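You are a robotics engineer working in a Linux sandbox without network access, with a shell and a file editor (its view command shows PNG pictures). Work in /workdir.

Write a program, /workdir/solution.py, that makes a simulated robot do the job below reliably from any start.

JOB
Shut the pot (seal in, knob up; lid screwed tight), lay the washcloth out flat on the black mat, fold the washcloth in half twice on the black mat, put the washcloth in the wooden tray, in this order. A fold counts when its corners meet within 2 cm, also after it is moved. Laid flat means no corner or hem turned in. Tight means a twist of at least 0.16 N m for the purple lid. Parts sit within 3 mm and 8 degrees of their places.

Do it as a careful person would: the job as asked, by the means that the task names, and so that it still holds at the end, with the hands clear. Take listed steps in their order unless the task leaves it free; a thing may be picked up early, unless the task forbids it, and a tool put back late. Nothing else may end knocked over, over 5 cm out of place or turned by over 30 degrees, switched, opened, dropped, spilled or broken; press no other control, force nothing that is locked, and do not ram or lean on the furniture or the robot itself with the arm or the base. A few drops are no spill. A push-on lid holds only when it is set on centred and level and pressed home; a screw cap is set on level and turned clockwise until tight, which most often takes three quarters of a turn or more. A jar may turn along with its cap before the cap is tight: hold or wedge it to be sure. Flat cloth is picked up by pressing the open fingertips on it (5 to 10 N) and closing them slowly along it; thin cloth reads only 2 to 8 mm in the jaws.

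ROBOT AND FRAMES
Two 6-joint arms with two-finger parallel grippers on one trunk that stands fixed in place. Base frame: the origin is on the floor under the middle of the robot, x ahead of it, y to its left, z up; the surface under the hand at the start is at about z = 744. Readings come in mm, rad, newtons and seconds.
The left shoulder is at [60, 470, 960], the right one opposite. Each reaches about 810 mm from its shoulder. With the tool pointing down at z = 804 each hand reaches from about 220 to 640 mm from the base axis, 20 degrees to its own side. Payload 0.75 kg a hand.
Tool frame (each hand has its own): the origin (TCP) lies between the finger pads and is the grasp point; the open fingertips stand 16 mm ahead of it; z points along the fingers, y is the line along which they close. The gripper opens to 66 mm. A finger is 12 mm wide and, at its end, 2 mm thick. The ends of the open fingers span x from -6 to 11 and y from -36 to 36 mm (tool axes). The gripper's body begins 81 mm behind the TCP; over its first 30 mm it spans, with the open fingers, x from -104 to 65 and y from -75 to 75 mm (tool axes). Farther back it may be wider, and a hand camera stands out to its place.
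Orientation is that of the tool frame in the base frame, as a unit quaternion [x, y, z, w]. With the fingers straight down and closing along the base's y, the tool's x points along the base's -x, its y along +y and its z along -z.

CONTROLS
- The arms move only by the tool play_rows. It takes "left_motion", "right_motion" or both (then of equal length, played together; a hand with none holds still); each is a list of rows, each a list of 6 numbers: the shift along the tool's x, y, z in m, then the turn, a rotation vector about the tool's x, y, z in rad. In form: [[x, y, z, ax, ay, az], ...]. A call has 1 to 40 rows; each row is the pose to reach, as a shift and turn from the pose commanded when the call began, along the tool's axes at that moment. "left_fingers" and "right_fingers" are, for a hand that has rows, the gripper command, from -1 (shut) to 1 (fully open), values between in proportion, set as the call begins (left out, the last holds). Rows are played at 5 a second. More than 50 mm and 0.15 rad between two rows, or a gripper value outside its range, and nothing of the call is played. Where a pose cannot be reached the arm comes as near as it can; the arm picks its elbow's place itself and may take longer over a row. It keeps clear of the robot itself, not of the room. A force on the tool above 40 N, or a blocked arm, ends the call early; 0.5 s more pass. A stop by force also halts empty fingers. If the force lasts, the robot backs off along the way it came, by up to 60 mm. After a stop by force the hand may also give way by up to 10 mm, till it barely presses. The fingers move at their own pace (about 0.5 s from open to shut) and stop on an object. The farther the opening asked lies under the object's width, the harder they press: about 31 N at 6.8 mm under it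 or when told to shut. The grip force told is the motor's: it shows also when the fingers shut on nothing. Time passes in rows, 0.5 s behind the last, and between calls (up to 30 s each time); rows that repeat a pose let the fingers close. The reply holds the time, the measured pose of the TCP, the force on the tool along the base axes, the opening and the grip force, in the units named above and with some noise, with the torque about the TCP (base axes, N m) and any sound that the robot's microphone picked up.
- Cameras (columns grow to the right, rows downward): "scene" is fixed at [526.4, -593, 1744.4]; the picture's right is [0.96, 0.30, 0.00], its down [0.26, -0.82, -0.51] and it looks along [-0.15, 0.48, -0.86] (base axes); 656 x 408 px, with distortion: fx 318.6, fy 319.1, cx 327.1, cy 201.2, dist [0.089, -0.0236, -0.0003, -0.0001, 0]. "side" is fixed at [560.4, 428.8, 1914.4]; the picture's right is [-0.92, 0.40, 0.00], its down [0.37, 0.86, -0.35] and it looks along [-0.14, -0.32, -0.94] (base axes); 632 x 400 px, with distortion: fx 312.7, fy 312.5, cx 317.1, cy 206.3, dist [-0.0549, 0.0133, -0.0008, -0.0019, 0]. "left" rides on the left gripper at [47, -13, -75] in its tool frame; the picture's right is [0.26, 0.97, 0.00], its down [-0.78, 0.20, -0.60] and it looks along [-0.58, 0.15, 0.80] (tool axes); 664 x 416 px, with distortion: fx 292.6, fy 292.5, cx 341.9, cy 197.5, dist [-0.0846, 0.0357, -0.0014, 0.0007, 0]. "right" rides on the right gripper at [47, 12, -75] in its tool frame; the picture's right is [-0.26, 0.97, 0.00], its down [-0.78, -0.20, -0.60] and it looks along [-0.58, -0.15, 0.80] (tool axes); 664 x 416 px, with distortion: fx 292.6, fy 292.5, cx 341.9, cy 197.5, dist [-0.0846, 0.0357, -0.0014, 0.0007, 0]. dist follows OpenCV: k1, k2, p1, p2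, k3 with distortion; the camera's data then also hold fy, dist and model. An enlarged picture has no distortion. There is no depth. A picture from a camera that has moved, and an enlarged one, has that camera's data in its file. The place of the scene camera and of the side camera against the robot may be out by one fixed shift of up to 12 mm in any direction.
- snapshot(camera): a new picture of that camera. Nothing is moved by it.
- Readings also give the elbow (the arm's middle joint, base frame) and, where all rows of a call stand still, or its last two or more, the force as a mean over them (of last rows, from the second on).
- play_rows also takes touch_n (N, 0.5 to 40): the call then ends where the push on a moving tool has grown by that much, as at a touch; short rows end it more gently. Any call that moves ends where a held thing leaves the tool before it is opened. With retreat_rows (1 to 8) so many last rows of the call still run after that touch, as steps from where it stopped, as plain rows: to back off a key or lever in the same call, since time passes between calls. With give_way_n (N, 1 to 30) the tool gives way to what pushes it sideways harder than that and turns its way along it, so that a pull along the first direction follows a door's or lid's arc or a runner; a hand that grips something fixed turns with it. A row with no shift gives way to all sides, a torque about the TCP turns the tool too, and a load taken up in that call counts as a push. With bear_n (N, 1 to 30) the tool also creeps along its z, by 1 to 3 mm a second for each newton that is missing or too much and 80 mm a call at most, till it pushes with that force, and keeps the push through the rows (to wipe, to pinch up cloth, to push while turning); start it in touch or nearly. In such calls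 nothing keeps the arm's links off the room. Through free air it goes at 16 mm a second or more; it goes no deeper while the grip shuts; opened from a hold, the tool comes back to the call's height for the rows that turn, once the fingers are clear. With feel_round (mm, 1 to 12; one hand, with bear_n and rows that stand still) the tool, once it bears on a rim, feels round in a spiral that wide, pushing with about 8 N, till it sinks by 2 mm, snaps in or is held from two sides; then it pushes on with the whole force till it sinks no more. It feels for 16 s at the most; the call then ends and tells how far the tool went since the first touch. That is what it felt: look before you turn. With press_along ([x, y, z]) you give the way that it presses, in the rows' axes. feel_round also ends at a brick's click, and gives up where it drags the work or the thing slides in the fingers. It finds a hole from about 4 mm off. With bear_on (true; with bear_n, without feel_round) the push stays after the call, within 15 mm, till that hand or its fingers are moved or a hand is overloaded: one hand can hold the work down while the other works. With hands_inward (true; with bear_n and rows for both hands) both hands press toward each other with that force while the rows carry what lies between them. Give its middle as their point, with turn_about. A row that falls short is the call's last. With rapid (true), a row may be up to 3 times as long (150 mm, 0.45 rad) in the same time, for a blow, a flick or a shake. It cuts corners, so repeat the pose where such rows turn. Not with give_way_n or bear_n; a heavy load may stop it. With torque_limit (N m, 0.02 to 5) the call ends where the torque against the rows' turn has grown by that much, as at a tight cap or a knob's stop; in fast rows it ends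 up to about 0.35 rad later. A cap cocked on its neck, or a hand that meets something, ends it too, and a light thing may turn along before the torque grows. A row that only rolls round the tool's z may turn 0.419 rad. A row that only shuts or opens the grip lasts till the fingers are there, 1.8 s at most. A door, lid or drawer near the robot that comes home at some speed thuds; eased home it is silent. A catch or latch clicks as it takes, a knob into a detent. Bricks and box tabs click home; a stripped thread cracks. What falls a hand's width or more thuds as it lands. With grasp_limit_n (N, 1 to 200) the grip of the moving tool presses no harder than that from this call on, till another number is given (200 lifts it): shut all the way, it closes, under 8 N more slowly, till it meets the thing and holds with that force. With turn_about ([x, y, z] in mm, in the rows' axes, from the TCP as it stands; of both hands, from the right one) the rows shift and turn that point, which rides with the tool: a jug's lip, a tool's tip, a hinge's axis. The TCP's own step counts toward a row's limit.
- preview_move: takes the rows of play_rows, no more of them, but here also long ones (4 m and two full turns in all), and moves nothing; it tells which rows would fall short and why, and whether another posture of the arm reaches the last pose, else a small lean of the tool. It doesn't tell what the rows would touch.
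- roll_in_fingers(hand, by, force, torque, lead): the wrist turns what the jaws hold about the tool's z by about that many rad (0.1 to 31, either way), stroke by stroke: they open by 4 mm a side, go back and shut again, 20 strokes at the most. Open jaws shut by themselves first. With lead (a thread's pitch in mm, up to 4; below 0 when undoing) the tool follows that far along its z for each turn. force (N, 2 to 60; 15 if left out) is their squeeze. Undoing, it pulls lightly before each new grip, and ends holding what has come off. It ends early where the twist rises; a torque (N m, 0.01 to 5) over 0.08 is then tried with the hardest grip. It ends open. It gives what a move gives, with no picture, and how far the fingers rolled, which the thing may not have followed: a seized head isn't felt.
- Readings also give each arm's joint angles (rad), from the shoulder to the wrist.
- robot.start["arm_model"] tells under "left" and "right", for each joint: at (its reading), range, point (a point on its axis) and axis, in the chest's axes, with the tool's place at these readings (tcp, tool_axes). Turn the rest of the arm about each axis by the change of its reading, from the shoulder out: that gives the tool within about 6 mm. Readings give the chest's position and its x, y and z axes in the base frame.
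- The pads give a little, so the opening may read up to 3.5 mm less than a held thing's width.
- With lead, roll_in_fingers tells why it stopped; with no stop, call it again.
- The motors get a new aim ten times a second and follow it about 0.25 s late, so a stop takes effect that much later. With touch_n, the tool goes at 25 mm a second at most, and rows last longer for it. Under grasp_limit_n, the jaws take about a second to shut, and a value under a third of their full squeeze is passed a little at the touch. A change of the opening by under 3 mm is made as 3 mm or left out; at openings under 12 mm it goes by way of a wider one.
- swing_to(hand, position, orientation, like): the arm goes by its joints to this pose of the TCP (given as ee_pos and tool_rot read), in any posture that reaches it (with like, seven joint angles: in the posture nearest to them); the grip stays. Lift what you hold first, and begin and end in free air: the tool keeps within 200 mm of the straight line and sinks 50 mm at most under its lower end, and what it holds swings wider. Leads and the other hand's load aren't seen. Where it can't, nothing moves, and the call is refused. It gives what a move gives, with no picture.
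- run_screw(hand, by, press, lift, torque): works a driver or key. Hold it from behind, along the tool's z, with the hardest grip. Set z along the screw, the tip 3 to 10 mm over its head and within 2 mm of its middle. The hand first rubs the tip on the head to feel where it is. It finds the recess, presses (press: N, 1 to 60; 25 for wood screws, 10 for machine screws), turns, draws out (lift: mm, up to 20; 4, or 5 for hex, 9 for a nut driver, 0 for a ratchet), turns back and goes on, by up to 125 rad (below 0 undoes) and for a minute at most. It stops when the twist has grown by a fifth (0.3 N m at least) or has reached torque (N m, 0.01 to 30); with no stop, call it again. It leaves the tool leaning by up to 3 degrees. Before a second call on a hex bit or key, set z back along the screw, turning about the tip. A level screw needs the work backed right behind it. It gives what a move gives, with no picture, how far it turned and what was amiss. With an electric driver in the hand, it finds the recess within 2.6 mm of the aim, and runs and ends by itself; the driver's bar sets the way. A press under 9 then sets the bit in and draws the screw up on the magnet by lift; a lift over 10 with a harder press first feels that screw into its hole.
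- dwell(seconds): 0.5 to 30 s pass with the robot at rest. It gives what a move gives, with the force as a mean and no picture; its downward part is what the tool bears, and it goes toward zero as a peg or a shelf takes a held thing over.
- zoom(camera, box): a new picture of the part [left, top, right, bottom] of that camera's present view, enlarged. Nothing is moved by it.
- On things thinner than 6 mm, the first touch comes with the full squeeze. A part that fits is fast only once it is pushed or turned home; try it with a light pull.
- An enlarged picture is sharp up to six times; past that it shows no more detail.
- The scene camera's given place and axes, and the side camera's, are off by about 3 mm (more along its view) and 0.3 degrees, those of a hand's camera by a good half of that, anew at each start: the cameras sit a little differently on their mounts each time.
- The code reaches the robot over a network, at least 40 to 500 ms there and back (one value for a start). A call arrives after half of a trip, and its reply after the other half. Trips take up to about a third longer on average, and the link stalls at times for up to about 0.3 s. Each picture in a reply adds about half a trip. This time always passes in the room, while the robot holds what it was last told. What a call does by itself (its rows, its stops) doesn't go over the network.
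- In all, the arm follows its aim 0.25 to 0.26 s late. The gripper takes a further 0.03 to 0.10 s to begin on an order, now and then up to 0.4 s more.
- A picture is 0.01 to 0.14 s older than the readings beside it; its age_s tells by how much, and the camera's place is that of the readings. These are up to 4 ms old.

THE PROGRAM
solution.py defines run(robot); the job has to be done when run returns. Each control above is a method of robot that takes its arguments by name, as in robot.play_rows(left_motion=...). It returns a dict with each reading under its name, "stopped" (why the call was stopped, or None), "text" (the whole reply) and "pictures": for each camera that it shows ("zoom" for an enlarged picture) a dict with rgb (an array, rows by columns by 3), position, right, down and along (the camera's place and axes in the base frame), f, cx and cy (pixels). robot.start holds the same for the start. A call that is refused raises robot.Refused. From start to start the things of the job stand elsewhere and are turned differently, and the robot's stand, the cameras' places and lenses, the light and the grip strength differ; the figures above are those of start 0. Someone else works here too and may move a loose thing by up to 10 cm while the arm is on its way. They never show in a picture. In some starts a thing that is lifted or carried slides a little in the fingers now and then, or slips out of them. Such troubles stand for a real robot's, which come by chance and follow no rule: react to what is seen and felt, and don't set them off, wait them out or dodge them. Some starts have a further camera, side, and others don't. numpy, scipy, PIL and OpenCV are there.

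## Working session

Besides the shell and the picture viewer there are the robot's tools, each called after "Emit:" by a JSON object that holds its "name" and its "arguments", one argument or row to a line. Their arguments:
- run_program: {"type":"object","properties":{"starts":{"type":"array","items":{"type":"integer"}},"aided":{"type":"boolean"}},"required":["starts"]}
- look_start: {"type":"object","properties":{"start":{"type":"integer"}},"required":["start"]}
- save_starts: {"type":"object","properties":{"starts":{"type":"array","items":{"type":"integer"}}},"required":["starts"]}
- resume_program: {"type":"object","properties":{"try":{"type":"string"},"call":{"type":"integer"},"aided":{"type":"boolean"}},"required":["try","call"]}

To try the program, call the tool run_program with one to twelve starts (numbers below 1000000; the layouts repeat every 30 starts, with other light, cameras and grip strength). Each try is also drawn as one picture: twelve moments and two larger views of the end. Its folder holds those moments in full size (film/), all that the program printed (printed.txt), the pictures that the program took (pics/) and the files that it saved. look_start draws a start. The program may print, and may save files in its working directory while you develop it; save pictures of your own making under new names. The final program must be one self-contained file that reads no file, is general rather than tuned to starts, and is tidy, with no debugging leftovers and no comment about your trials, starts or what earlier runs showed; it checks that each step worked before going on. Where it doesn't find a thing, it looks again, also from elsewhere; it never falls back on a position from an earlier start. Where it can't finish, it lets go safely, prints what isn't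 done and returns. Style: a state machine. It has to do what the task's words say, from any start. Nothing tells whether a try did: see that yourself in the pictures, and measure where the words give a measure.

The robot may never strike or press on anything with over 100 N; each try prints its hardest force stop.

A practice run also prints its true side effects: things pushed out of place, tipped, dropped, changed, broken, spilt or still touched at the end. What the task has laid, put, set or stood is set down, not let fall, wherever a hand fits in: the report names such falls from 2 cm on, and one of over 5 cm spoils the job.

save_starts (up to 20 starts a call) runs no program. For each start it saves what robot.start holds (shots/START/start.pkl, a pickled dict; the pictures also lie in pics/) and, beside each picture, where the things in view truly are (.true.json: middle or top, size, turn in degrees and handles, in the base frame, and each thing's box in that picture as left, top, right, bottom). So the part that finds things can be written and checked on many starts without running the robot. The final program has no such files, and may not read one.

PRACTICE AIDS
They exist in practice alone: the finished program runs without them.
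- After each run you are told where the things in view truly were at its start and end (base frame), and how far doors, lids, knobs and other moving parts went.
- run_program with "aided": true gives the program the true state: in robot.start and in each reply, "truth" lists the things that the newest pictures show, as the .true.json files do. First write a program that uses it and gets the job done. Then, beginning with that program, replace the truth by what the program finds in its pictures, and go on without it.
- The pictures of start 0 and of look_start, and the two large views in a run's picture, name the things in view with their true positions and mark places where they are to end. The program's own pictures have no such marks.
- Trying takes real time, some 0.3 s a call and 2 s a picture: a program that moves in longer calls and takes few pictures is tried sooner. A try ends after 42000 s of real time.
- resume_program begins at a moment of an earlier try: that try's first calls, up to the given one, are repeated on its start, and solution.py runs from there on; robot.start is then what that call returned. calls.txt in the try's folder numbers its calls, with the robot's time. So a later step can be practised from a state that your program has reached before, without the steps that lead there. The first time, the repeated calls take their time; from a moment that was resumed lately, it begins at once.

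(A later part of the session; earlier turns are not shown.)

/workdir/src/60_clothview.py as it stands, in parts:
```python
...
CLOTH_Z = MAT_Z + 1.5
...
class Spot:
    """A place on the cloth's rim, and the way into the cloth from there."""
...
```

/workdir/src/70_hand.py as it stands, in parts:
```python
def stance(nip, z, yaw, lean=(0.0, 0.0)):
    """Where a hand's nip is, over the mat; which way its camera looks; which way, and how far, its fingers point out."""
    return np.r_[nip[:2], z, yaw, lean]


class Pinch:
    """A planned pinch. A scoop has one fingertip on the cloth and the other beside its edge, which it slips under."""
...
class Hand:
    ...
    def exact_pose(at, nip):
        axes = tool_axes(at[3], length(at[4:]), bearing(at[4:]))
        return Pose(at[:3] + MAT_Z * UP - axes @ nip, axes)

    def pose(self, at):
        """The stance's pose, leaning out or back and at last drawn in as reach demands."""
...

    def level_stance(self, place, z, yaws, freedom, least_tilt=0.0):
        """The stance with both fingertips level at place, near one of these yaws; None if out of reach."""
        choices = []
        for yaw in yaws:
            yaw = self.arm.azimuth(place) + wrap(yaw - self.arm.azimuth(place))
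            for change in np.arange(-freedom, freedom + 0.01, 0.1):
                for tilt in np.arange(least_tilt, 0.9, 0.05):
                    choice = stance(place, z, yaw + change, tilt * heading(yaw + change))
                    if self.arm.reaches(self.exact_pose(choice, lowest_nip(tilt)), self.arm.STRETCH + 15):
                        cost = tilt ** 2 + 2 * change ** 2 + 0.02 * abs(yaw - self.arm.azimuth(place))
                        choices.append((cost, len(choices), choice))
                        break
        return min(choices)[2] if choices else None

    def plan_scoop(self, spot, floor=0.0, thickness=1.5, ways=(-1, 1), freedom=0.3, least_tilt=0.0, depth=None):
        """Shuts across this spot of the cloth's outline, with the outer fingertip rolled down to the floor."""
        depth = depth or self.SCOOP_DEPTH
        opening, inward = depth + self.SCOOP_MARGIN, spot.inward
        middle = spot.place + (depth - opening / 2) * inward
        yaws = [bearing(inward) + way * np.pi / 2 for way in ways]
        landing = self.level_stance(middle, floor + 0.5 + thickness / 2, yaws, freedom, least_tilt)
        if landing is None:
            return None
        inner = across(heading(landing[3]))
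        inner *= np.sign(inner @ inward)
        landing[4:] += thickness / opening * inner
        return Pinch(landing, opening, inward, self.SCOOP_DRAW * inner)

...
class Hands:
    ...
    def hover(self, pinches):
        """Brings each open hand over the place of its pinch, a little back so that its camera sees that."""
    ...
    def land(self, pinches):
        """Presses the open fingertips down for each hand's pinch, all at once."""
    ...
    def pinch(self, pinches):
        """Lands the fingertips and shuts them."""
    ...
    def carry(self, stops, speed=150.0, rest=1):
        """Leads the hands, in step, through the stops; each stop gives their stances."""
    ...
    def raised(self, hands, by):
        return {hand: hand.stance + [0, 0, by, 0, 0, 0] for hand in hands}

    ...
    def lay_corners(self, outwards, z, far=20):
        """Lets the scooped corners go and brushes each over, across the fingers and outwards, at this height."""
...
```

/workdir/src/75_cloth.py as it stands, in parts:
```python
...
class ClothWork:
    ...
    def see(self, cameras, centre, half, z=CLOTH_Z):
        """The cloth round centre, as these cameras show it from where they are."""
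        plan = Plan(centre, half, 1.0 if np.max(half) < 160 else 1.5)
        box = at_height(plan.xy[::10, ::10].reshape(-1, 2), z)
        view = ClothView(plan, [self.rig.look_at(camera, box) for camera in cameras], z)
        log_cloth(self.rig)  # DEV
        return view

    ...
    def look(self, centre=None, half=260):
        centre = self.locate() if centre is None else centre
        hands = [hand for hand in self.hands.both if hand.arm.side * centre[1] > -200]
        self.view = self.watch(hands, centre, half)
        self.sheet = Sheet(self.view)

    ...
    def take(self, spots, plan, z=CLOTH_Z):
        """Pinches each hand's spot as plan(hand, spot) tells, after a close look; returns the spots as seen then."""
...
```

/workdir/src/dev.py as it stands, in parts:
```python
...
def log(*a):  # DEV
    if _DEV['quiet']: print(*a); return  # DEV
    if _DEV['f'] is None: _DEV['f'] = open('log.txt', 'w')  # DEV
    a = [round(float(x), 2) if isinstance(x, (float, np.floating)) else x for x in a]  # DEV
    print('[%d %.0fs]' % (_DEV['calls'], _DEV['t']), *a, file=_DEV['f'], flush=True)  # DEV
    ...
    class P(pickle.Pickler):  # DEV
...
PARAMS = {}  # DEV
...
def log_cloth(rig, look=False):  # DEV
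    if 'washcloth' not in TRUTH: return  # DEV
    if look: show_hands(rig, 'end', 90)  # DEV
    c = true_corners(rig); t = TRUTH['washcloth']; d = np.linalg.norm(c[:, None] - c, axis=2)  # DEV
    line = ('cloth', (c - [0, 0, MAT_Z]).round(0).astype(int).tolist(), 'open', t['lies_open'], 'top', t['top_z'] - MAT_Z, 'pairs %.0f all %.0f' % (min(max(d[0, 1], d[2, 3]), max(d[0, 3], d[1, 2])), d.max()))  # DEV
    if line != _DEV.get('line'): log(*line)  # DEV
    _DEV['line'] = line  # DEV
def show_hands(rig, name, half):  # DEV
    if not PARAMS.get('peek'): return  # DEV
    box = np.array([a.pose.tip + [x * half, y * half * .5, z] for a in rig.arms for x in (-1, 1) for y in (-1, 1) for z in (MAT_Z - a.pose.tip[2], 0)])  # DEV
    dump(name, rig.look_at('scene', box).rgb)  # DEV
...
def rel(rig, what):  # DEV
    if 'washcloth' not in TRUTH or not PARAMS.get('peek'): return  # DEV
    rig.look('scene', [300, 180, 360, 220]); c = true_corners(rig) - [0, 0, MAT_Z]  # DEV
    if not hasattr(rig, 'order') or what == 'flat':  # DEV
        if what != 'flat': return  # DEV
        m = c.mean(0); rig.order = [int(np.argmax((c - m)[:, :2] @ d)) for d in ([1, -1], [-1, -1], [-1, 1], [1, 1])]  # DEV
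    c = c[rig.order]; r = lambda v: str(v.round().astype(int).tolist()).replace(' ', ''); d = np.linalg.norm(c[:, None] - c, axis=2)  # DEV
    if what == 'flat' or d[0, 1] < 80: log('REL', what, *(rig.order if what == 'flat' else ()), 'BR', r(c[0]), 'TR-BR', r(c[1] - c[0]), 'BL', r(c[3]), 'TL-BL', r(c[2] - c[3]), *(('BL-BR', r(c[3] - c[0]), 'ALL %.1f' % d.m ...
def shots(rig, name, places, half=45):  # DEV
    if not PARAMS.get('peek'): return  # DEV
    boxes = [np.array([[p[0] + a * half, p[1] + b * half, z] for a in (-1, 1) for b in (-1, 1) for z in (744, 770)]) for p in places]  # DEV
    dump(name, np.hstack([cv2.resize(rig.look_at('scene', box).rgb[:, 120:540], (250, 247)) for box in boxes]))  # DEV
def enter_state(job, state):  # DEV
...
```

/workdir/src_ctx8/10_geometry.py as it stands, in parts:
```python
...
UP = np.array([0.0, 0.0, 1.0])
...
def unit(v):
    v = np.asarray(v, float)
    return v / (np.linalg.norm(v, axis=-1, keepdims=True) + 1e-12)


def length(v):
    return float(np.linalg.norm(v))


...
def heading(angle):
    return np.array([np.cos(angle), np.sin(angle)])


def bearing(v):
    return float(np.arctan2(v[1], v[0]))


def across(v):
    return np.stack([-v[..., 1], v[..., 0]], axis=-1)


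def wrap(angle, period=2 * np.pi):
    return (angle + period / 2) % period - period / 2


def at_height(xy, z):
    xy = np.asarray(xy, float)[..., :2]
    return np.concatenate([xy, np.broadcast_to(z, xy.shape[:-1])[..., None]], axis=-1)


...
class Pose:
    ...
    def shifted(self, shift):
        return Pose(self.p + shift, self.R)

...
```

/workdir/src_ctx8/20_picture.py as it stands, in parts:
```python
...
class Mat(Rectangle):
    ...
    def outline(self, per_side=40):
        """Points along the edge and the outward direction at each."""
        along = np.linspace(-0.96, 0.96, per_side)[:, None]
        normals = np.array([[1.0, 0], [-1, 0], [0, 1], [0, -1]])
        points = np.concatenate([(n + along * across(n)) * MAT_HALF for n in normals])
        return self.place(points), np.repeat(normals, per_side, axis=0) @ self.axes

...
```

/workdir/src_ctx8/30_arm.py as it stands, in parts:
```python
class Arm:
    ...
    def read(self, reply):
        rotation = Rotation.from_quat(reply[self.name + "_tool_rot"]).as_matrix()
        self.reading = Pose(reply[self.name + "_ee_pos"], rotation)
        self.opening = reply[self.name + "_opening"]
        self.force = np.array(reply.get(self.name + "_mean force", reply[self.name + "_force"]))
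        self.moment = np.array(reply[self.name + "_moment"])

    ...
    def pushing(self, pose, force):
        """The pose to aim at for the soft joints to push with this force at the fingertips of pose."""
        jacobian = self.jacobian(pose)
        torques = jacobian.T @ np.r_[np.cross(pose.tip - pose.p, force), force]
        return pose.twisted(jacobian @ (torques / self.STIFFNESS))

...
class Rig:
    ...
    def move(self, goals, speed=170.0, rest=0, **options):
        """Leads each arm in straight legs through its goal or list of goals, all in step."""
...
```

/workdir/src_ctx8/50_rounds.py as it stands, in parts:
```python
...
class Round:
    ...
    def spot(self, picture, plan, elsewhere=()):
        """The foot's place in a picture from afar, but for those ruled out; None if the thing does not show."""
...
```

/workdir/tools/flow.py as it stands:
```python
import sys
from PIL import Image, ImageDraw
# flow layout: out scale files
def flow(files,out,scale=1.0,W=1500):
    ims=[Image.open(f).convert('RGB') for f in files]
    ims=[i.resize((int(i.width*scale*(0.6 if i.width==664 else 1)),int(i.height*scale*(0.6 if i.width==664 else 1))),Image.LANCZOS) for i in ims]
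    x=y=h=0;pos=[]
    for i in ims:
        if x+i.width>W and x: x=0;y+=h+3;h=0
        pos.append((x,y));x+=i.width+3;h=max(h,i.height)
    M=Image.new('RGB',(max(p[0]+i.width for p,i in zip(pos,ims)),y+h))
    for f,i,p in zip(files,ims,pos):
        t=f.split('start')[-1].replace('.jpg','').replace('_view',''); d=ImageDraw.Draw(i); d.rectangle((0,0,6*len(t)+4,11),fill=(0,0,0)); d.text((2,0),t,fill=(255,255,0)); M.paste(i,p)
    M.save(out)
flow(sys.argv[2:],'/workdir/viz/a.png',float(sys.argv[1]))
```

Emit:
{"name": "resume_program", "arguments": {
  "try": "064_start12",
  "call": 154,
  "aided": true
}}

```text
start 12: the program ran to its end; ended at 312 s after 37 calls; force stops 0; side effects: none; picture: runs/066_start12/film.png
truly, at the start (base frame, mm): body butter pot middle [391.0, 278.0, 766.0], turned 90.0 degrees; white seal middle [386.0, 436.0, 746.0], turned -82.0 degrees; purple lid middle [470.0, 508.0, 750.0], turned -61.0 degrees; washcloth middle [575.0, 326.0, 755.0], its own corners [[622.0, 331.0, 745.0], [620.0, 248.0, 741.0], [535.0, 310.0, 741.0], [547.0, 486.0, 742.0]], 36% lying open; black mat top [540.0, 0.0, 744.0], turned -90.0 degrees; cloth tray top [584.0, -380.0, 746.0], turned -85.0 degrees
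truly, at the end (base frame, mm): body butter pot middle [391.0, 278.0, 766.0], turned 90.0 degrees; white seal middle [386.0, 436.0, 746.0], turned -82.0 degrees; purple lid middle [470.0, 508.0, 750.0], turned -61.0 degrees; washcloth middle [421.0, -56.0, 749.0], its own corners [[486.0, -120.0, 745.0], [485.0, -124.0, 750.0], [481.0, -140.0, 749.0], [487.0, -119.0, 769.0]], 26% lying open; black mat top [540.0, 0.0, 744.0], turned -90.0 degrees; cloth tray top [584.0, -380.0, 746.0], turned -85.0 degrees
```

Emit:
{"name": "resume_program", "arguments": {
  "try": "064_start12",
  "call": 154,
  "aided": true
}}

```text
start 12: the program ran to its end; ended at 298 s after 30 calls; force stops 0; side effects: none; picture: runs/067_start12/film.png
truly, at the start (base frame, mm): body butter pot middle [391.0, 278.0, 766.0], turned 90.0 degrees; white seal middle [386.0, 436.0, 746.0], turned -82.0 degrees; purple lid middle [470.0, 508.0, 750.0], turned -61.0 degrees; washcloth middle [575.0, 326.0, 755.0], its own corners [[622.0, 331.0, 745.0], [620.0, 248.0, 741.0], [535.0, 310.0, 741.0], [547.0, 486.0, 742.0]], 36% lying open; black mat top [540.0, 0.0, 744.0], turned -90.0 degrees; cloth tray top [584.0, -380.0, 746.0], turned -85.0 degrees
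truly, at the end (base frame, mm): body butter pot middle [391.0, 278.0, 766.0], turned 90.0 degrees; white seal middle [386.0, 436.0, 746.0], turned -82.0 degrees; purple lid middle [470.0, 508.0, 750.0], turned -61.0 degrees; washcloth middle [421.0, -59.0, 749.0], its own corners [[486.0, -120.0, 745.0], [489.0, -122.0, 750.0], [476.0, -145.0, 754.0], [486.0, -87.0, 761.0]], 26% lying open; black mat top [540.0, 0.0, 744.0], turned -90.0 degrees; cloth tray top [584.0, -380.0, 746.0], turned -85.0 degrees
fold_twice: the second fold is not neat
```

```bash
cd /workdir; G="VAR\|landed left\|shut\|REL\|TROUB\|sheet" ./lg 065 066 067; rm -f viz/a.png; python3 tools/flow.py 0.8 runs/06[567]_start12/d*{peek,fold2}.jpg
```

```text
== runs/065_start12/
[154 259s] VAR 0 {'thick2': 5, 'd2': 19}
[159 268s]   landed left [464.4 174.    3. ] off [ 2.1 -0.7  0.5] yaw -3.4 lean [ -0.7 -11.2] roll 10.83 [-8.1  8.2 12.9]
[160 270s]   shut left 1.7 moved [ 3.  -6.3  2.9] roll 11.16 [-3.   3.6 11.6]
[160 270s]   shut right 0.0 moved [10.3 -5.7  1.9] roll -3.68 [0.5 0.9 6.8]
[169 282s]   shut right 1.9 moved [13.  -4.7  1.8] roll -3.43 [2.9 6.5 6.5]
[171 282s] REL shut BR [477,-112,4] TR-BR [-1,5,10] BL [490,178,1] TL-BL [-6,-12,1]
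[173 288s] REL held BR [477,-112,1] TR-BR [-1,1,9] BL [370,38,10] TL-BL [103,-136,6]
[175 291s] REL opened BR [477,-112,1] TR-BR [-2,2,9] BL [370,39,7] TL-BL [103,-147,5]
[177 293s] REL brushed BR [477,-112,2] TR-BR [0,-3,8] BL [369,35,10] TL-BL [109,-149,2]
[181 298s] sheet [406.7 -42.5] sides [150.8 140.3 145.4 154.6] fill 1.000 gaps [5.  3.3 0.9 5.2] shown 1.0 turn 0.0 scores [0.1, -0.1, 0.2, 1.0]
== runs/066_start12/
[154 259s] VAR 1 {'thick2': 5, 'd2': 23}
[159 268s]   landed left [464.3 172.    3. ] off [0.2 0.4 0.4] yaw -3.4 lean [-0.6 -9.7] roll 9.21 [-10.4   9.   13.6]
[160 270s]   shut left 1.9 moved [ 1.  -5.2  4.6] roll 9.43 [-5.7  5.5 14.3]
[160 270s]   shut right 0.0 moved [ 9.5 -4.3  1.8] roll -3.99 [3.4 9.  4.9]
[169 282s]   shut right 0.0 moved [10.9 -4.6  2.1] roll -3.36 [3.7 7.6 4.7]
[177 295s]   shut right 1.7 moved [10.6 -6.2  2. ] roll -3.65 [1.3 1.3 5.1]
[179 295s] REL shut BR [477,-112,4] TR-BR [-1,6,10] BL [483,175,2] TL-BL [-1,-10,18]
[181 301s] REL held BR [477,-112,1] TR-BR [-5,-1,9] BL [477,-89,22] TL-BL [-10,-1,7] BL-BR [0,23,21] ALL 37.0 xy 24.5
[183 303s] REL opened BR [477,-112,1] TR-BR [-4,-1,10] BL [465,-81,25] TL-BL [4,-31,7] BL-BR [-12,31,24] ALL 41.0 xy 33.2
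[185 306s] REL brushed BR [477,-112,1] TR-BR [-1,-4,5] BL [478,-111,25] TL-BL [-6,-21,-20] BL-BR [1,1,24] ALL 29.6 xy 21.8
[189 310s] sheet [406.2 -46.8] sides [149.1 131.1 148.2 152.6] fill 1.045 gaps [3.1 5.3 0.5 3.3] shown 1.0 turn -1.55 scores [-0.1, -0.1, 0.1, 0.2]
== runs/067_start12/
[154 259s] VAR 2 {'thick2': 8, 'd2': 21}
[159 268s]   landed left [464.3 173.    4.5] off [ 0.5 -0.6  0.8] yaw -3.4 lean [ -1.  -16.6] roll 16.42 [-9.6  8.2 14. ]
[160 270s]   shut left 4.3 moved [ 2.9 -0.7  0.5] roll 16.09 [-6.8  7.  14.4]
[160 270s]   shut right 0.0 moved [ 8.8 -4.2  1.8] roll -3.76 [3.3 8.8 4.8]
[169 282s]   shut right 1.9 moved [12.7 -5.8  2.1] roll -3.32 [3.8 7.6 5.9]
[171 282s] REL shut BR [477,-112,4] TR-BR [-2,5,10] BL [487,175,2] TL-BL [4,-7,12]
[173 288s] REL held BR [477,-112,1] TR-BR [-1,1,7] BL [473,-87,10] TL-BL [-2,-4,15] BL-BR [-4,25,9] ALL 32.4 xy 25.3
[175 290s] REL opened BR [477,-112,1] TR-BR [-1,2,8] BL [464,-87,20] TL-BL [1,-20,10] BL-BR [-13,25,19] ALL 34.0 xy 28.2
[177 292s] REL brushed BR [477,-112,1] TR-BR [4,-2,5] BL [477,-78,17] TL-BL [-10,-59,-7] BL-BR [0,34,16] ALL 60.2 xy 59.8
[181 296s] sheet [407.8 -51.8] sides [150.6 121.8 147.1 157.9] fill 1.037 gaps [4.  4.4 1.3 9.2] shown 1.0 turn -1.34 scores [-0.1, -0.2, 0.0, -0.0]
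[183 296s] TROUBLE fold_twice the second fold is not neat
```

View /workdir/viz/a.png

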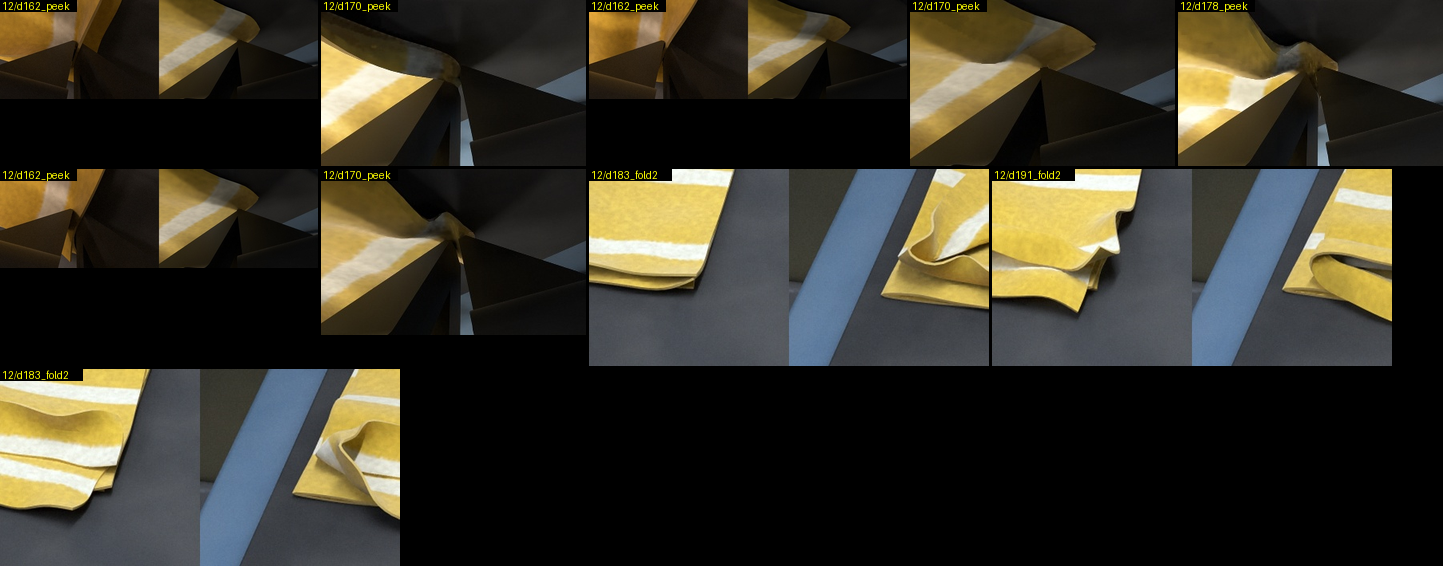

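```bash
cd /workdir
cat > exp/m1.py <<'E'
def plan_ridge(hand, spot, depth, opening, z, ways, least_tilt=0.0):
    yaws = [bearing(way * spot.inward) for way in ways]
    landing = hand.level_stance(spot.place + depth * spot.inward, z, yaws, 0.1, least_tilt)
    return None if landing is None else Pinch(landing, opening, spot.inward)
def mid(a, b):
    s = Spot((a.place + b.place) / 2, across(unit(b.place - a.place)))
    def seen_in(view, s=s):
        o = view.outline[view.clear] - s.place; n = o @ s.inward; t = o @ across(s.inward)
        k = (np.abs(t) < 25) & (np.abs(n) < 20)
        r = Spot(s.place + np.median(n[k]) * s.inward, s.inward); r.seen_in = lambda v: seen_in(v, r)
        return r
    s.seen_in = seen_in
    return s
def lay_fold(self, P, end, way, axis):
    hands, left, right = self.hands, self.left, self.right
    span = left.stance[:2] - right.stance[:2]; turned = wrap(axis - bearing(span)); width = length(span) + P.get('wider', 0)
    first = {h: h.stance for h in hands.both}
    def at(back, z, lean=0.0):
        return {h: stance(end - back * way + h.arm.side * width / 2 * heading(axis), z, first[h][3] + turned, first[h][4:] - lean * way) for h in hands.both}
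    run = P.get('run', 195); L = P.get('lean', 0.0)
    hands.carry([hands.raised(hands.both, 60), hands.raised(hands.both, 175), at(run, 175)], 120, rest=4)
    show_hands(self.rig, 'hang', 130); log_cloth(self.rig)
    hands.carry([at(run - 10, 135), at(run - 60, 98, L / 2), at(45, 40, L), at(0, P.get('z', 9), L)], 100, rest=2)
    show_hands(self.rig, 'laid', 170)
    hands.lay_corners({h: way for h in hands.both}, P.get('bz', 8), P.get('far', 20))
def fold1(self, P):
    s, hands, left, right = self.sheet, self.hands, self.left, self.right
    rel(self.rig, 'flat')
    self.take({left: mid(s.far_left, s.near_left), right: mid(s.near_right, s.far_right)}, lambda h, sp: plan_ridge(h, sp, P.get('depth', 12), P.get('w', 36), 1.5, (1,)))
    end = np.array([max(self.mat.centre[0] - 185, 345), 45.0])
    lay_fold(self, P, end, np.array([-1.0, 0]), np.pi / 2)
    self.look(end + [65, 0], [140, 210]); s = self.sheet
    shots(self.rig, 'fold1', s.places)
def fold2(self, P):
    s, hands, left, right = self.sheet, self.hands, self.left, self.right
    def plan(h, sp):
        if h is right: return plan_ridge(h, sp, P.get('sdepth', 10), P.get('sw', 40), 3, (1,), P.get('stilt', 0.5))
        if P['mode'] == 'ridge': return plan_ridge(h, sp, P.get('depth', 6), P.get('w', 40), 2.5, (-1,))
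        return h.plan_scoop(sp, thickness=P['thick'], ways=(1,), depth=P['d'])
    self.take({left: mid(s.far_right, s.far_left), right: mid(s.near_left, s.near_right)}, plan, CLOTH_Z + 2)
    end = np.array([s.middle[0], -25.0])
    lay_fold(self, P, end, np.array([0, -1.0]), 0.0)
    self.look(end + [0, 65], 150); s = self.sheet
    shots(self.rig, 'fold2', s.places)
def experiment(job):
    self = job.cloth
    if 'f1' in PARAMS: fold1(self, PARAMS['f1']); enter_state(job, 'fold_twice')
    if 'f2' in PARAMS: fold2(self, PARAMS['f2']); enter_state(job, 'stow')
E
cat > queue.txt <<'E'
['068', dict(f1=dict(), f2=dict(mode='ridge'))]
E
./mk 'queue=1,peek=1,checkpoints=1' exp/m1.py
```

```text
(no output)
```

Emit:
{"name": "resume_program", "arguments": {
  "try": "050_start12",
  "call": 129,
  "aided": true
}}

```text
start 12: the program ran to its end; ended at 301 s after 53 calls; force stops 0; side effects: none; picture: runs/068_start12/film.png
truly, at the start (base frame, mm): body butter pot middle [391.0, 278.0, 766.0], turned 90.0 degrees; white seal middle [386.0, 436.0, 746.0], turned -82.0 degrees; purple lid middle [470.0, 508.0, 750.0], turned -61.0 degrees; washcloth middle [575.0, 326.0, 755.0], its own corners [[622.0, 331.0, 745.0], [620.0, 248.0, 741.0], [535.0, 310.0, 741.0], [547.0, 486.0, 742.0]], 36% lying open; black mat top [540.0, 0.0, 744.0], turned -90.0 degrees; cloth tray top [584.0, -380.0, 746.0], turned -85.0 degrees
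truly, at the end (base frame, mm): body butter pot middle [391.0, 278.0, 766.0], turned 90.0 degrees; white seal middle [386.0, 436.0, 746.0], turned -82.0 degrees; purple lid middle [470.0, 508.0, 750.0], turned -61.0 degrees; washcloth middle [390.0, 41.0, 753.0], its own corners [[493.0, 85.0, 745.0], [369.0, 117.0, 745.0], [396.0, 139.0, 745.0], [478.0, 88.0, 748.0]], 33% lying open; black mat top [540.0, 0.0, 744.0], turned -90.0 degrees; cloth tray top [584.0, -380.0, 746.0], turned -85.0 degrees
```

```bash
cd /workdir; X="close look" ./lg 068; rm -f viz/a.png; python3 tools/flow.py 0.6 runs/068_start12/d*.jpg
```

```text
== runs/068_start12/
[129 229s] resumed (np.float64(0.20000000000004547), '/workdir/runs/050_start12/ck_129_fold_once.pkl')
[129 229s] VAR 0 {'f1': {}, 'f2': {'mode': 'ridge'}}
[130 229s] REL flat 0 1 2 3 BR [643,-179,6] TR-BR [-293,12,-5] BL [653,112,1] TL-BL [-293,12,6]
[132 233s] cloth [[643, -179, 6], [350, -167, 1], [360, 124, 7], [653, 112, 1]] open 1.0 top 7.0 pairs 291 all 415
[135 237s]   landed left [505.7 108.5   1.5] off [ 1.2 -0.8  1.1] yaw -91.87 lean [-0.1 -2.9] roll 2.86 [ 0.3 -0.8  8.5]
[135 237s]   landed right [ 498.2 -166.3    1.5] off [ 1.7 -0.3  1.3] yaw 88.78 lean [0. 0.] roll -0.0 [-0.3 -0.4 11.3]
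[136 243s]   shut left 2.6 moved [-0.9 -1.3  0.8] roll 2.71 [ 3.9 -4.  12.3]
[136 243s]   shut right 2.6 moved [ 0.9 -0.   1.2] roll 0.16 [ 2.2  1.4 14.4]
[138 243s] cloth [[629, -180, 6], [365, -168, 1], [373, 122, 6], [639, 113, 1]] open 0.93 top 16.0 pairs 266 all 396
[139 248s]   carried left 2.6 [541.6 183.6 171.3] off [ 0.8  1.8 -3.7] yaw -90.68 tilt 11.33
[139 248s]   carried right 2.6 [539.5 -90.2 173.9] off [-1.3  1.6 -1.1] yaw 89.97 tilt 18.93
[140 248s] cloth [[545, -102, 44], [522, -94, 43], [534, 189, 35], [540, 184, 46]] open 0.09 top 187.0 pairs 24 all 291
[141 253s]   carried left 2.4 [347.9 180.6  12. ] off [ 2.1 -1.2  3. ] yaw -90.68 tilt 3.07
[141 253s]   carried right 2.6 [346.8 -95.2   6.7] off [ 1.  -3.4 -2.3] yaw 89.97 tilt 0.77
[143 253s] REL held BR [479,-103,9] TR-BR [-1,4,-2] BL [482,188,1] TL-BL [-2,4,0]
[145 255s] REL opened BR [479,-103,9] TR-BR [-1,4,-2] BL [482,188,1] TL-BL [-2,3,0]
[147 258s] REL brushed BR [479,-103,9] TR-BR [-1,4,-2] BL [482,188,1] TL-BL [-2,3,0]
[151 261s] cloth [[479, -103, 9], [478, -99, 7], [480, 191, 1], [482, 188, 1]] open 0.52 top 11.0 pairs 5 all 294
[151 261s] sheet [406.9  45.3] sides [143.5 299.2 144.3 298. ] fill 1.030 gaps [4.  0.9 1.8 1.5] shown 1.0 turn 0.0 scores [0.8, 0.8, 1.0, 1.0]
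[155 261s] STATE fold_twice 1
[161 272s]   landed left [477.8  46.3   2.5] off [-0.6 -0.7  0.8] yaw -0.15 lean [11.5 -0. ] roll -11.24 [ 5.7 -5.7  9.9]
[161 272s]   landed right [346.1  44.3   3. ] off [ 0.3 -0.6 -0.4] yaw -0.3 lean [28.6 -0.1] roll 27.33 [ 0.1 -2.  10.3]
[162 278s]   shut left 2.9 moved [-1.4 -1.2  0.7] roll -11.13 [ 4.2 -4.2  8.9]
[162 278s]   shut right 4.3 moved [-1.2 -0.5 -0.5] roll 27.46 [-0.2  0.1 12.4]
[164 278s] cloth [[481, -84, 5], [471, -99, 8], [475, 191, 1], [479, 170, 2]] open 0.48 top 32.0 pairs 21 all 290
[165 284s]   carried left 2.6 [471.  168.2 174.6] off [-1.8 -1.8 -0.4] yaw -0.72 tilt 11.28
[165 284s]   carried right 1.9 [344.  170.  178.7] off [2.8 0.  3.7] yaw -0.86 tilt 51.99
[166 284s] cloth [[466, 163, 41], [359, 123, 3], [391, 142, 1], [449, 166, 46]] open 0.13 top 189.0 pairs 37 all 120
[167 288s]   carried left 2.9 [469.9 -29.4  14.7] off [-2.8 -4.4  5.7] yaw -0.72 tilt 29.74
[167 288s]   carried right 2.2 [338.3 -22.8  12.5] off [-2.8  2.2  3.5] yaw -0.86 tilt 29.04
[177 297s] cloth [[484, 93, 1], [360, 125, 1], [387, 147, 1], [469, 96, 4]] open 0.33 top 37.0 pairs 35 all 128
[177 297s] sheet [396.7  36.1] sides [189.4 151.4 137.9 133.8] fill 1.192 gaps [ 2.5 11.2  2.6  0.3] shown 1.0 turn -4.13 scores [0.0, 0.0, 0.0, -0.0]
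[181 297s] STATE stow 1
[182 301s] real seconds 236.63
```

View /workdir/viz/a.png

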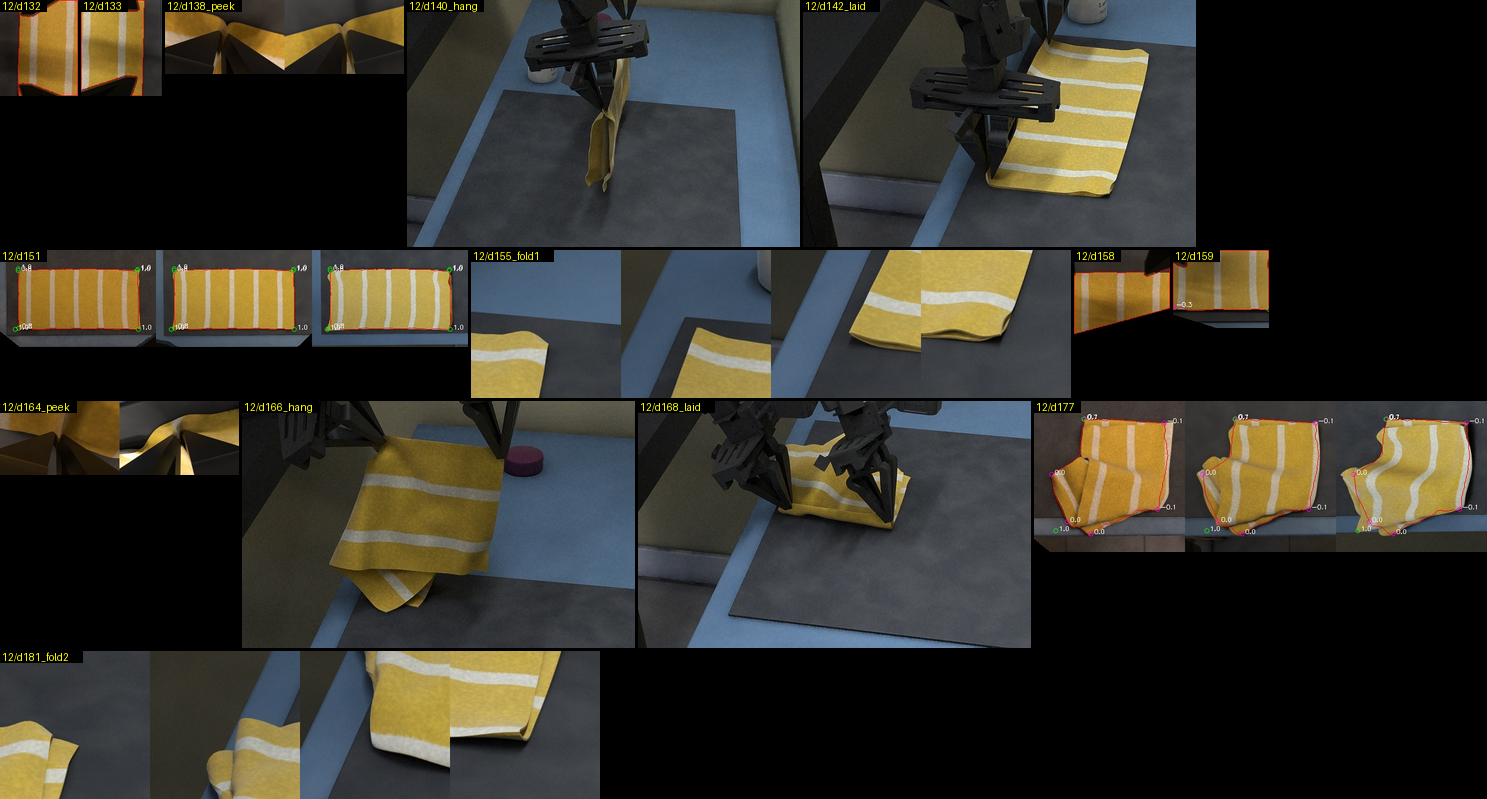

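```bash
cd /workdir; cut -c1-30 runs/068_start12/ck.idx
cat > queue.txt <<'E'
['069', dict(f2=dict(mode='pan', thick=8, d=21)), dict(f2=dict(mode='pan', thick=11, d=28))]
E
./mk 'queue=1,peek=1,checkpoints=1' exp/m1.py
```

```text
('156_fold_twice', 264.2, [311
('182_stow', 300.7, [308.8, 17
```

Emit:
{"name": "resume_program", "arguments": {
  "try": "068_start12",
  "call": 156,
  "aided": true
}}

```text
start 12: the program ran to its end; ended at 270 s after 4 calls; force stops 0; side effects: none; picture: runs/069_start12/film.png
truly, at the start (base frame, mm): body butter pot middle [391.0, 278.0, 766.0], turned 90.0 degrees; white seal middle [386.0, 436.0, 746.0], turned -82.0 degrees; purple lid middle [470.0, 508.0, 750.0], turned -61.0 degrees; washcloth middle [575.0, 326.0, 755.0], its own corners [[622.0, 331.0, 745.0], [620.0, 248.0, 741.0], [535.0, 310.0, 741.0], [547.0, 486.0, 742.0]], 36% lying open; black mat top [540.0, 0.0, 744.0], turned -90.0 degrees; cloth tray top [584.0, -380.0, 746.0], turned -85.0 degrees
truly, at the end (base frame, mm): body butter pot middle [391.0, 278.0, 766.0], turned 90.0 degrees; white seal middle [386.0, 436.0, 746.0], turned -82.0 degrees; purple lid middle [470.0, 508.0, 750.0], turned -61.0 degrees; washcloth middle [422.0, 36.0, 746.0], its own corners [[488.0, -111.0, 753.0], [487.0, -107.0, 751.0], [489.0, 183.0, 745.0], [491.0, 180.0, 745.0]], 52% lying open; black mat top [540.0, 0.0, 744.0], turned -90.0 degrees; cloth tray top [584.0, -380.0, 746.0], turned -85.0 degrees
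EXC
```

Emit:
{"name": "resume_program", "arguments": {
  "try": "068_start12",
  "call": 156,
  "aided": true
}}

```text
start 12: the program ran to its end; ended at 270 s after 4 calls; force stops 0; side effects: none; picture: runs/070_start12/film.png
truly, at the start (base frame, mm): body butter pot middle [391.0, 278.0, 766.0], turned 90.0 degrees; white seal middle [386.0, 436.0, 746.0], turned -82.0 degrees; purple lid middle [470.0, 508.0, 750.0], turned -61.0 degrees; washcloth middle [575.0, 326.0, 755.0], its own corners [[622.0, 331.0, 745.0], [620.0, 248.0, 741.0], [535.0, 310.0, 741.0], [547.0, 486.0, 742.0]], 36% lying open; black mat top [540.0, 0.0, 744.0], turned -90.0 degrees; cloth tray top [584.0, -380.0, 746.0], turned -85.0 degrees
truly, at the end (base frame, mm): body butter pot middle [391.0, 278.0, 766.0], turned 90.0 degrees; white seal middle [386.0, 436.0, 746.0], turned -82.0 degrees; purple lid middle [470.0, 508.0, 750.0], turned -61.0 degrees; washcloth middle [422.0, 36.0, 746.0], its own corners [[488.0, -111.0, 753.0], [487.0, -107.0, 751.0], [489.0, 183.0, 745.0], [491.0, 180.0, 745.0]], 52% lying open; black mat top [540.0, 0.0, 744.0], turned -90.0 degrees; cloth tray top [584.0, -380.0, 746.0], turned -85.0 degrees
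EXC
```

```bash
cd /workdir; X="close look\|carried" ./lg 069 070; rm -f viz/a.png; python3 tools/flow.py 0.6 runs/0{69,70}_start12/d*{peek,hang,fold2}.jpg
```

```text
== runs/069_start12/
[156 264s] resumed (np.float64(0.20000000000004547), '/workdir/runs/068_start12/ck_156_fold_twice.pkl')
[156 264s] VAR 0 {'f2': {'mode': 'pan', 'thick': 8, 'd': 21}}
[158 268s] cloth [[479, -103, 9], [478, -99, 7], [480, 191, 1], [482, 188, 1]] open 0.52 top 11.0 pairs 5 all 294
[160 270s]    told: {'left hand out of reach, approached as far as the arm can': 'row 2 (row 2: joint 2 at its end (1 is at the shoulder); short by 14.0 mm and 0.0 rad)'}
[160 270s] Traceback (most recent call last):
  File "solution.py", line 244, in dev_run
    if 'experiment' in globals(): return experiment(job)  # DEV
                                         ~~~~~~~~~~^^^^^
  File "solution.py", line 2201, in experiment
    if 'f2' in PARAMS: fold2(self, PARAMS['f2']); enter_state(job, 'stow')
                       ~~~~~^^^^^^^^^^^^^^^^^^^^
  File "solution.py", line 2193, in fold2
    self.take({left: mid(s.far_right, s.far_left), right: mid(s.near_left, s.near_right)}, plan, CLOTH_Z + 2)
    ~~~~~~~~~^^^^^^^^^^^^^^^^^^^^^^^^^^^^^^^^^^^^^^^^^^^^^^^^^^^^^^^^^^^^^^^^^^^^^^^^^^^^^^^^^^^^^^^^^^^^^^^^
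  File "solution.py", line 1720, in take
    self.hands.pinch({hand: plan(hand, spots[hand]) for hand in empty})
    ~~~~~~~~~~~~~~~~^^^^^^^^^^^^^^^^^^^^^^^^^^^^^^^^^^^^^^^^^^^^^^^^^^^
  File "solution.py", line 1567, in pinch
    self.land(pinches)
    ~~~~~~~~~^^^^^^^^^
  File "solution.py", line 1563, in land
    raise Trouble("the hand did not get to the cloth")
<run_path>.Trouble: the hand did not get to the cloth
[160 270s] real seconds 111.58
== runs/070_start12/
[156 264s] resumed (np.float64(0.20000000000004547), '/workdir/runs/068_start12/ck_156_fold_twice.pkl')
[156 264s] VAR 1 {'f2': {'mode': 'pan', 'thick': 11, 'd': 28}}
[158 268s] cloth [[479, -103, 9], [478, -99, 7], [480, 191, 1], [482, 188, 1]] open 0.52 top 11.0 pairs 5 all 294
[160 270s]    told: {'left hand out of reach, approached as far as the arm can': 'row 2 (row 2: joint 2 at its end (1 is at the shoulder); short by 13.0 mm and 0.0 rad)'}
[160 270s] Traceback (most recent call last):
  File "solution.py", line 244, in dev_run
    if 'experiment' in globals(): return experiment(job)  # DEV
                                         ~~~~~~~~~~^^^^^
  File "solution.py", line 2201, in experiment
    if 'f2' in PARAMS: fold2(self, PARAMS['f2']); enter_state(job, 'stow')
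                       ~~~~~^^^^^^^^^^^^^^^^^^^^
  File "solution.py", line 2193, in fold2
    self.take({left: mid(s.far_right, s.far_left), right: mid(s.near_left, s.near_right)}, plan, CLOTH_Z + 2)
    ~~~~~~~~~^^^^^^^^^^^^^^^^^^^^^^^^^^^^^^^^^^^^^^^^^^^^^^^^^^^^^^^^^^^^^^^^^^^^^^^^^^^^^^^^^^^^^^^^^^^^^^^^
  File "solution.py", line 1720, in take
    self.hands.pinch({hand: plan(hand, spots[hand]) for hand in empty})
    ~~~~~~~~~~~~~~~~^^^^^^^^^^^^^^^^^^^^^^^^^^^^^^^^^^^^^^^^^^^^^^^^^^^
  File "solution.py", line 1567, in pinch
    self.land(pinches)
    ~~~~~~~~~^^^^^^^^^
  File "solution.py", line 1563, in land
    raise Trouble("the hand did not get to the cloth")
<run_path>.Trouble: the hand did not get to the cloth
[160 270s] real seconds 6.24Traceback (most recent call last):
  File "/workdir/tools/flow.py", line 15, in <module>
    flow(sys.argv[2:],'/workdir/viz/a.png',float(sys.argv[1]))
    ~~~~^^^^^^^^^^^^^^^^^^^^^^^^^^^^^^^^^^^^^^^^^^^^^^^^^^^^^^
  File "/workdir/tools/flow.py", line 5, in flow
    ims=[Image.open(f).convert('RGB') for f in files]
         ~~~~~~~~~~^^^
    fp = builtins.open(filename, "rb")
FileNotFoundError: [Errno 2] No such file or directory: 'runs/069_start12/d*peek.jpg'
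```

View /workdir/viz/a.png

```text
The path /workdir/viz/a.png does not exist. Please provide a valid path.
```

```bash
cd /workdir && python3 - <<'E'
p='src/70_hand.py'; s=open(p).read()
s=s.replace('''    def level_stance(self, place, z, yaws, freedom, least_tilt=0.0):
        """The stance with both fingertips level at place, near one of these yaws; None if out of reach."""''','''    def level_stance(self, place, z, yaws, freedom, least_tilt=0.0, roll=np.zeros(2)):
        """The stance with both fingertips level at place but for roll, near one of these yaws; None if out of reach."""''')
s=s.replace('''                    choice = stance(place, z, yaw + change, tilt * heading(yaw + change))
''','''                    side = across(heading(yaw + change))
                    choice = stance(place, z, yaw + change, tilt * heading(yaw + change) + (roll @ side) * side)
''')
s=s.replace('''yaws, freedom, least_tilt)
        if landing is None:
            return None
        inner = across(heading(landing[3]))
        inner *= np.sign(inner @ inward)
        landing[4:] += thickness / opening * inner
''','''yaws, freedom, least_tilt,
                                    thickness / opening * inward)
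        if landing is None:
            return None
        inner = across(heading(landing[3]))
        inner *= np.sign(inner @ inward)
''')
open(p,'w').write(s)
E
sed -i "s/'069'/'071'/" queue.txt; sed -i "s/depth=P\['d'\])/depth=P['d'], freedom=0.0)/" exp/m1.py; ./mk 'queue=1,peek=1,checkpoints=1' exp/m1.py
```

```text
(no output)
```

Emit:
{"name": "resume_program", "arguments": {
  "try": "068_start12",
  "call": 156,
  "aided": true
}}

```text
start 12: the program ran to its end; ended at 301 s after 26 calls; force stops 0; side effects: none; picture: runs/071_start12/film.png
truly, at the start (base frame, mm): body butter pot middle [391.0, 278.0, 766.0], turned 90.0 degrees; white seal middle [386.0, 436.0, 746.0], turned -82.0 degrees; purple lid middle [470.0, 508.0, 750.0], turned -61.0 degrees; washcloth middle [575.0, 326.0, 755.0], its own corners [[622.0, 331.0, 745.0], [620.0, 248.0, 741.0], [535.0, 310.0, 741.0], [547.0, 486.0, 742.0]], 36% lying open; black mat top [540.0, 0.0, 744.0], turned -90.0 degrees; cloth tray top [584.0, -380.0, 746.0], turned -85.0 degrees
truly, at the end (base frame, mm): body butter pot middle [391.0, 278.0, 766.0], turned 90.0 degrees; white seal middle [386.0, 436.0, 746.0], turned -82.0 degrees; purple lid middle [470.0, 508.0, 750.0], turned -61.0 degrees; washcloth middle [389.0, 47.0, 753.0], its own corners [[481.0, 104.0, 745.0], [386.0, 123.0, 746.0], [387.0, 141.0, 750.0], [485.0, 95.0, 745.0]], 31% lying open; black mat top [540.0, 0.0, 744.0], turned -90.0 degrees; cloth tray top [584.0, -380.0, 746.0], turned -85.0 degrees
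```

```bash
cd /workdir; X="close look\|carried" ./lg 071; rm -f viz/a.png; python3 tools/flow.py 0.6 runs/071_start12/d*{peek,hang,fold2}.jpg
```

```text
== runs/071_start12/
[156 264s] resumed (np.float64(0.20000000000004547), '/workdir/runs/068_start12/ck_156_fold_twice.pkl')
[156 264s] VAR 0 {'f2': {'mode': 'pan', 'thick': 8, 'd': 21}}
[158 268s] cloth [[479, -103, 9], [478, -99, 7], [480, 191, 1], [482, 188, 1]] open 0.52 top 11.0 pairs 5 all 294
[161 273s]   landed left [475.9  46.3   4.5] off [-2.   3.5  0.6] yaw -90.15 lean [-16.8 -37.2] roll 14.64 [11.3 -7.3  2.2]
[161 273s]   landed right [345.9  44.3   3. ] off [-1.5  1.2 -0.6] yaw -0.3 lean [28.6 -0.1] roll 27.55 [ 0.6 -0.3 10.5]
[162 279s]   shut left 1.0 moved [-7.   1.7  0.5] roll 15.15 [ 6.2 -4.   3.5]
[162 279s]   shut right 4.8 moved [-2.1  0.9 -0.7] roll 27.33 [-0.9 -2.4 11.4]
[164 279s] cloth [[467, -94, 7], [468, -97, 7], [473, 192, 1], [469, 183, 3]] open 0.47 top 20.0 pairs 10 all 289
[166 284s] cloth [[459, 169, 27], [379, 122, 6], [393, 143, 1], [475, 184, 54]] open 0.13 top 182.0 pairs 35 all 124
[177 298s] cloth [[472, 112, 1], [377, 131, 2], [378, 149, 6], [476, 103, 1]] open 0.31 top 34.0 pairs 18 all 108
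[177 298s] sheet [400.6  44.8] sides [172.1 153.6 135.1 143.4] fill 1.120 gaps [6.2 3.  2.3 4.5] shown 1.0 turn 0.0 scores [0.8, 0.0, 0.0, 0.0]
[181 298s] STATE stow 1
[182 301s] real seconds 151.53
```

View /workdir/viz/a.png

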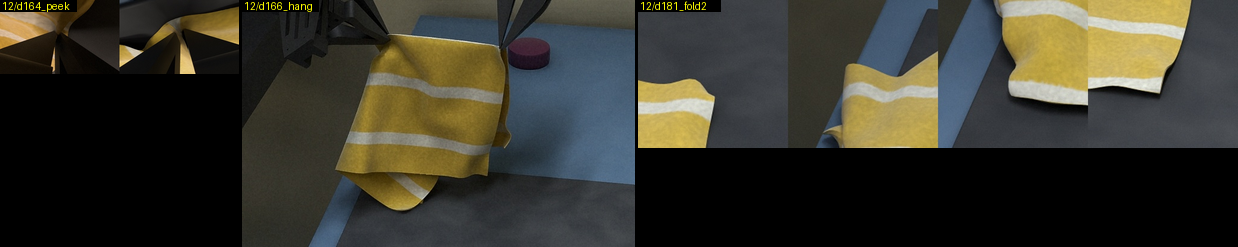

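```bash
cd /workdir && python3 - <<'E'
p='exp/m1.py'; s=open(p).read()
s=s.replace('''    self.take({left: mid(s.far_right, s.far_left), right: mid(s.near_left, s.near_right)}, plan, CLOTH_Z + 2)
''','''    spots = {left: mid(s.far_right, s.far_left), right: mid(s.near_left, s.near_right)}
    if P.get('push'):
        hands.hover({h: plan(h, spots[h]) for h in spots})
        spots = {h: sp.seen_in(self.see([h.arm.name], sp.place + 20 * sp.inward, 80, CLOTH_Z + 2)) for h, sp in spots.items()}
        arm, sp = left.arm, spots[left]
        pin = plan_ridge(left, sp, P.get('pd', 10), P.get('pw', 40), 3, (-1,))
        hands.land({left: pin}); rel(self.rig, 'landed')
        goal = left.exact_pose(pin.stance, pin.nip).shifted(at_height(P['push'] * sp.inward, 0.0))
        self.rig.move({arm: [arm.pushing(goal, -P.get('pf', 4) * UP)]}, speed=30, rest=2, touching=True); log('pushed', arm.pose.p - goal.p, arm.force); rel(self.rig, 'pushed')
        self.rig.move({arm: [goal.shifted(5 * UP), goal.shifted(30 * UP)]}, speed=60); rel(self.rig, 'lifted')
        hands.hover({left: pin}); self.see([arm.name], sp.place + 20 * sp.inward, 80, CLOTH_Z + 2); shots(self.rig, 'pushed', [sp.place])
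        hands.pinch({h: plan(h, spots[h]) for h in spots})
    else:
        self.take(spots, plan, CLOTH_Z + 2)
''')
open(p,'w').write(s)
E
cat > queue.txt <<'E'
['072', dict(f2=dict(mode='ridge', push=22, depth=8))]
E
./mk 'queue=1,peek=1,checkpoints=1' exp/m1.py
```

```text
(no output)
```

Emit:
{"name": "resume_program", "arguments": {
  "try": "068_start12",
  "call": 156,
  "aided": true
}}

```text
start 12: the program ran to its end; ended at 270 s after 4 calls; force stops 0; side effects: none; picture: runs/072_start12/film.png
truly, at the start (base frame, mm): body butter pot middle [391.0, 278.0, 766.0], turned 90.0 degrees; white seal middle [386.0, 436.0, 746.0], turned -82.0 degrees; purple lid middle [470.0, 508.0, 750.0], turned -61.0 degrees; washcloth middle [575.0, 326.0, 755.0], its own corners [[622.0, 331.0, 745.0], [620.0, 248.0, 741.0], [535.0, 310.0, 741.0], [547.0, 486.0, 742.0]], 36% lying open; black mat top [540.0, 0.0, 744.0], turned -90.0 degrees; cloth tray top [584.0, -380.0, 746.0], turned -85.0 degrees
truly, at the end (base frame, mm): body butter pot middle [391.0, 278.0, 766.0], turned 90.0 degrees; white seal middle [386.0, 436.0, 746.0], turned -82.0 degrees; purple lid middle [470.0, 508.0, 750.0], turned -61.0 degrees; washcloth middle [422.0, 36.0, 746.0], its own corners [[488.0, -111.0, 753.0], [487.0, -107.0, 751.0], [489.0, 183.0, 745.0], [491.0, 180.0, 745.0]], 52% lying open; black mat top [540.0, 0.0, 744.0], turned -90.0 degrees; cloth tray top [584.0, -380.0, 746.0], turned -85.0 degrees; wooden tray middle [584.0, -380.0, 754.0], turned -85.0 degrees
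EXC
```

```bash
cd /workdir; X="close look\|carried" ./lg 072; rm -f viz/a.png; python3 tools/flow.py 0.7 runs/072_start12/d*.jpg
```

```text
== runs/072_start12/
[156 264s] resumed (np.float64(0.20000000000004547), '/workdir/runs/068_start12/ck_156_fold_twice.pkl')
[156 264s] VAR 0 {'f2': {'mode': 'ridge', 'push': 22, 'depth': 8}}
[158 268s] cloth [[479, -103, 9], [478, -99, 7], [480, 191, 1], [482, 188, 1]] open 0.52 top 11.0 pairs 5 all 294
[160 270s]    told: {'left hand out of reach, approached as far as the arm can': 'row 1 (row 1: the arm would meet the other arm; short by 4.0 mm and 0.0 rad)'}
[160 270s] Traceback (most recent call last):
  File "solution.py", line 244, in dev_run
    if 'experiment' in globals(): return experiment(job)  # DEV
                                         ~~~~~~~~~~^^^^^
  File "solution.py", line 2215, in experiment
    if 'f2' in PARAMS: fold2(self, PARAMS['f2']); enter_state(job, 'stow')
                       ~~~~~^^^^^^^^^^^^^^^^^^^^
  File "solution.py", line 2200, in fold2
    hands.land({left: pin}); rel(self.rig, 'landed')
    ~~~~~~~~~~^^^^^^^^^^^^^
  File "solution.py", line 1564, in land
    raise Trouble("the hand did not get to the cloth")
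<run_path>.Trouble: the hand did not get to the cloth
[160 270s] real seconds 6.66
```

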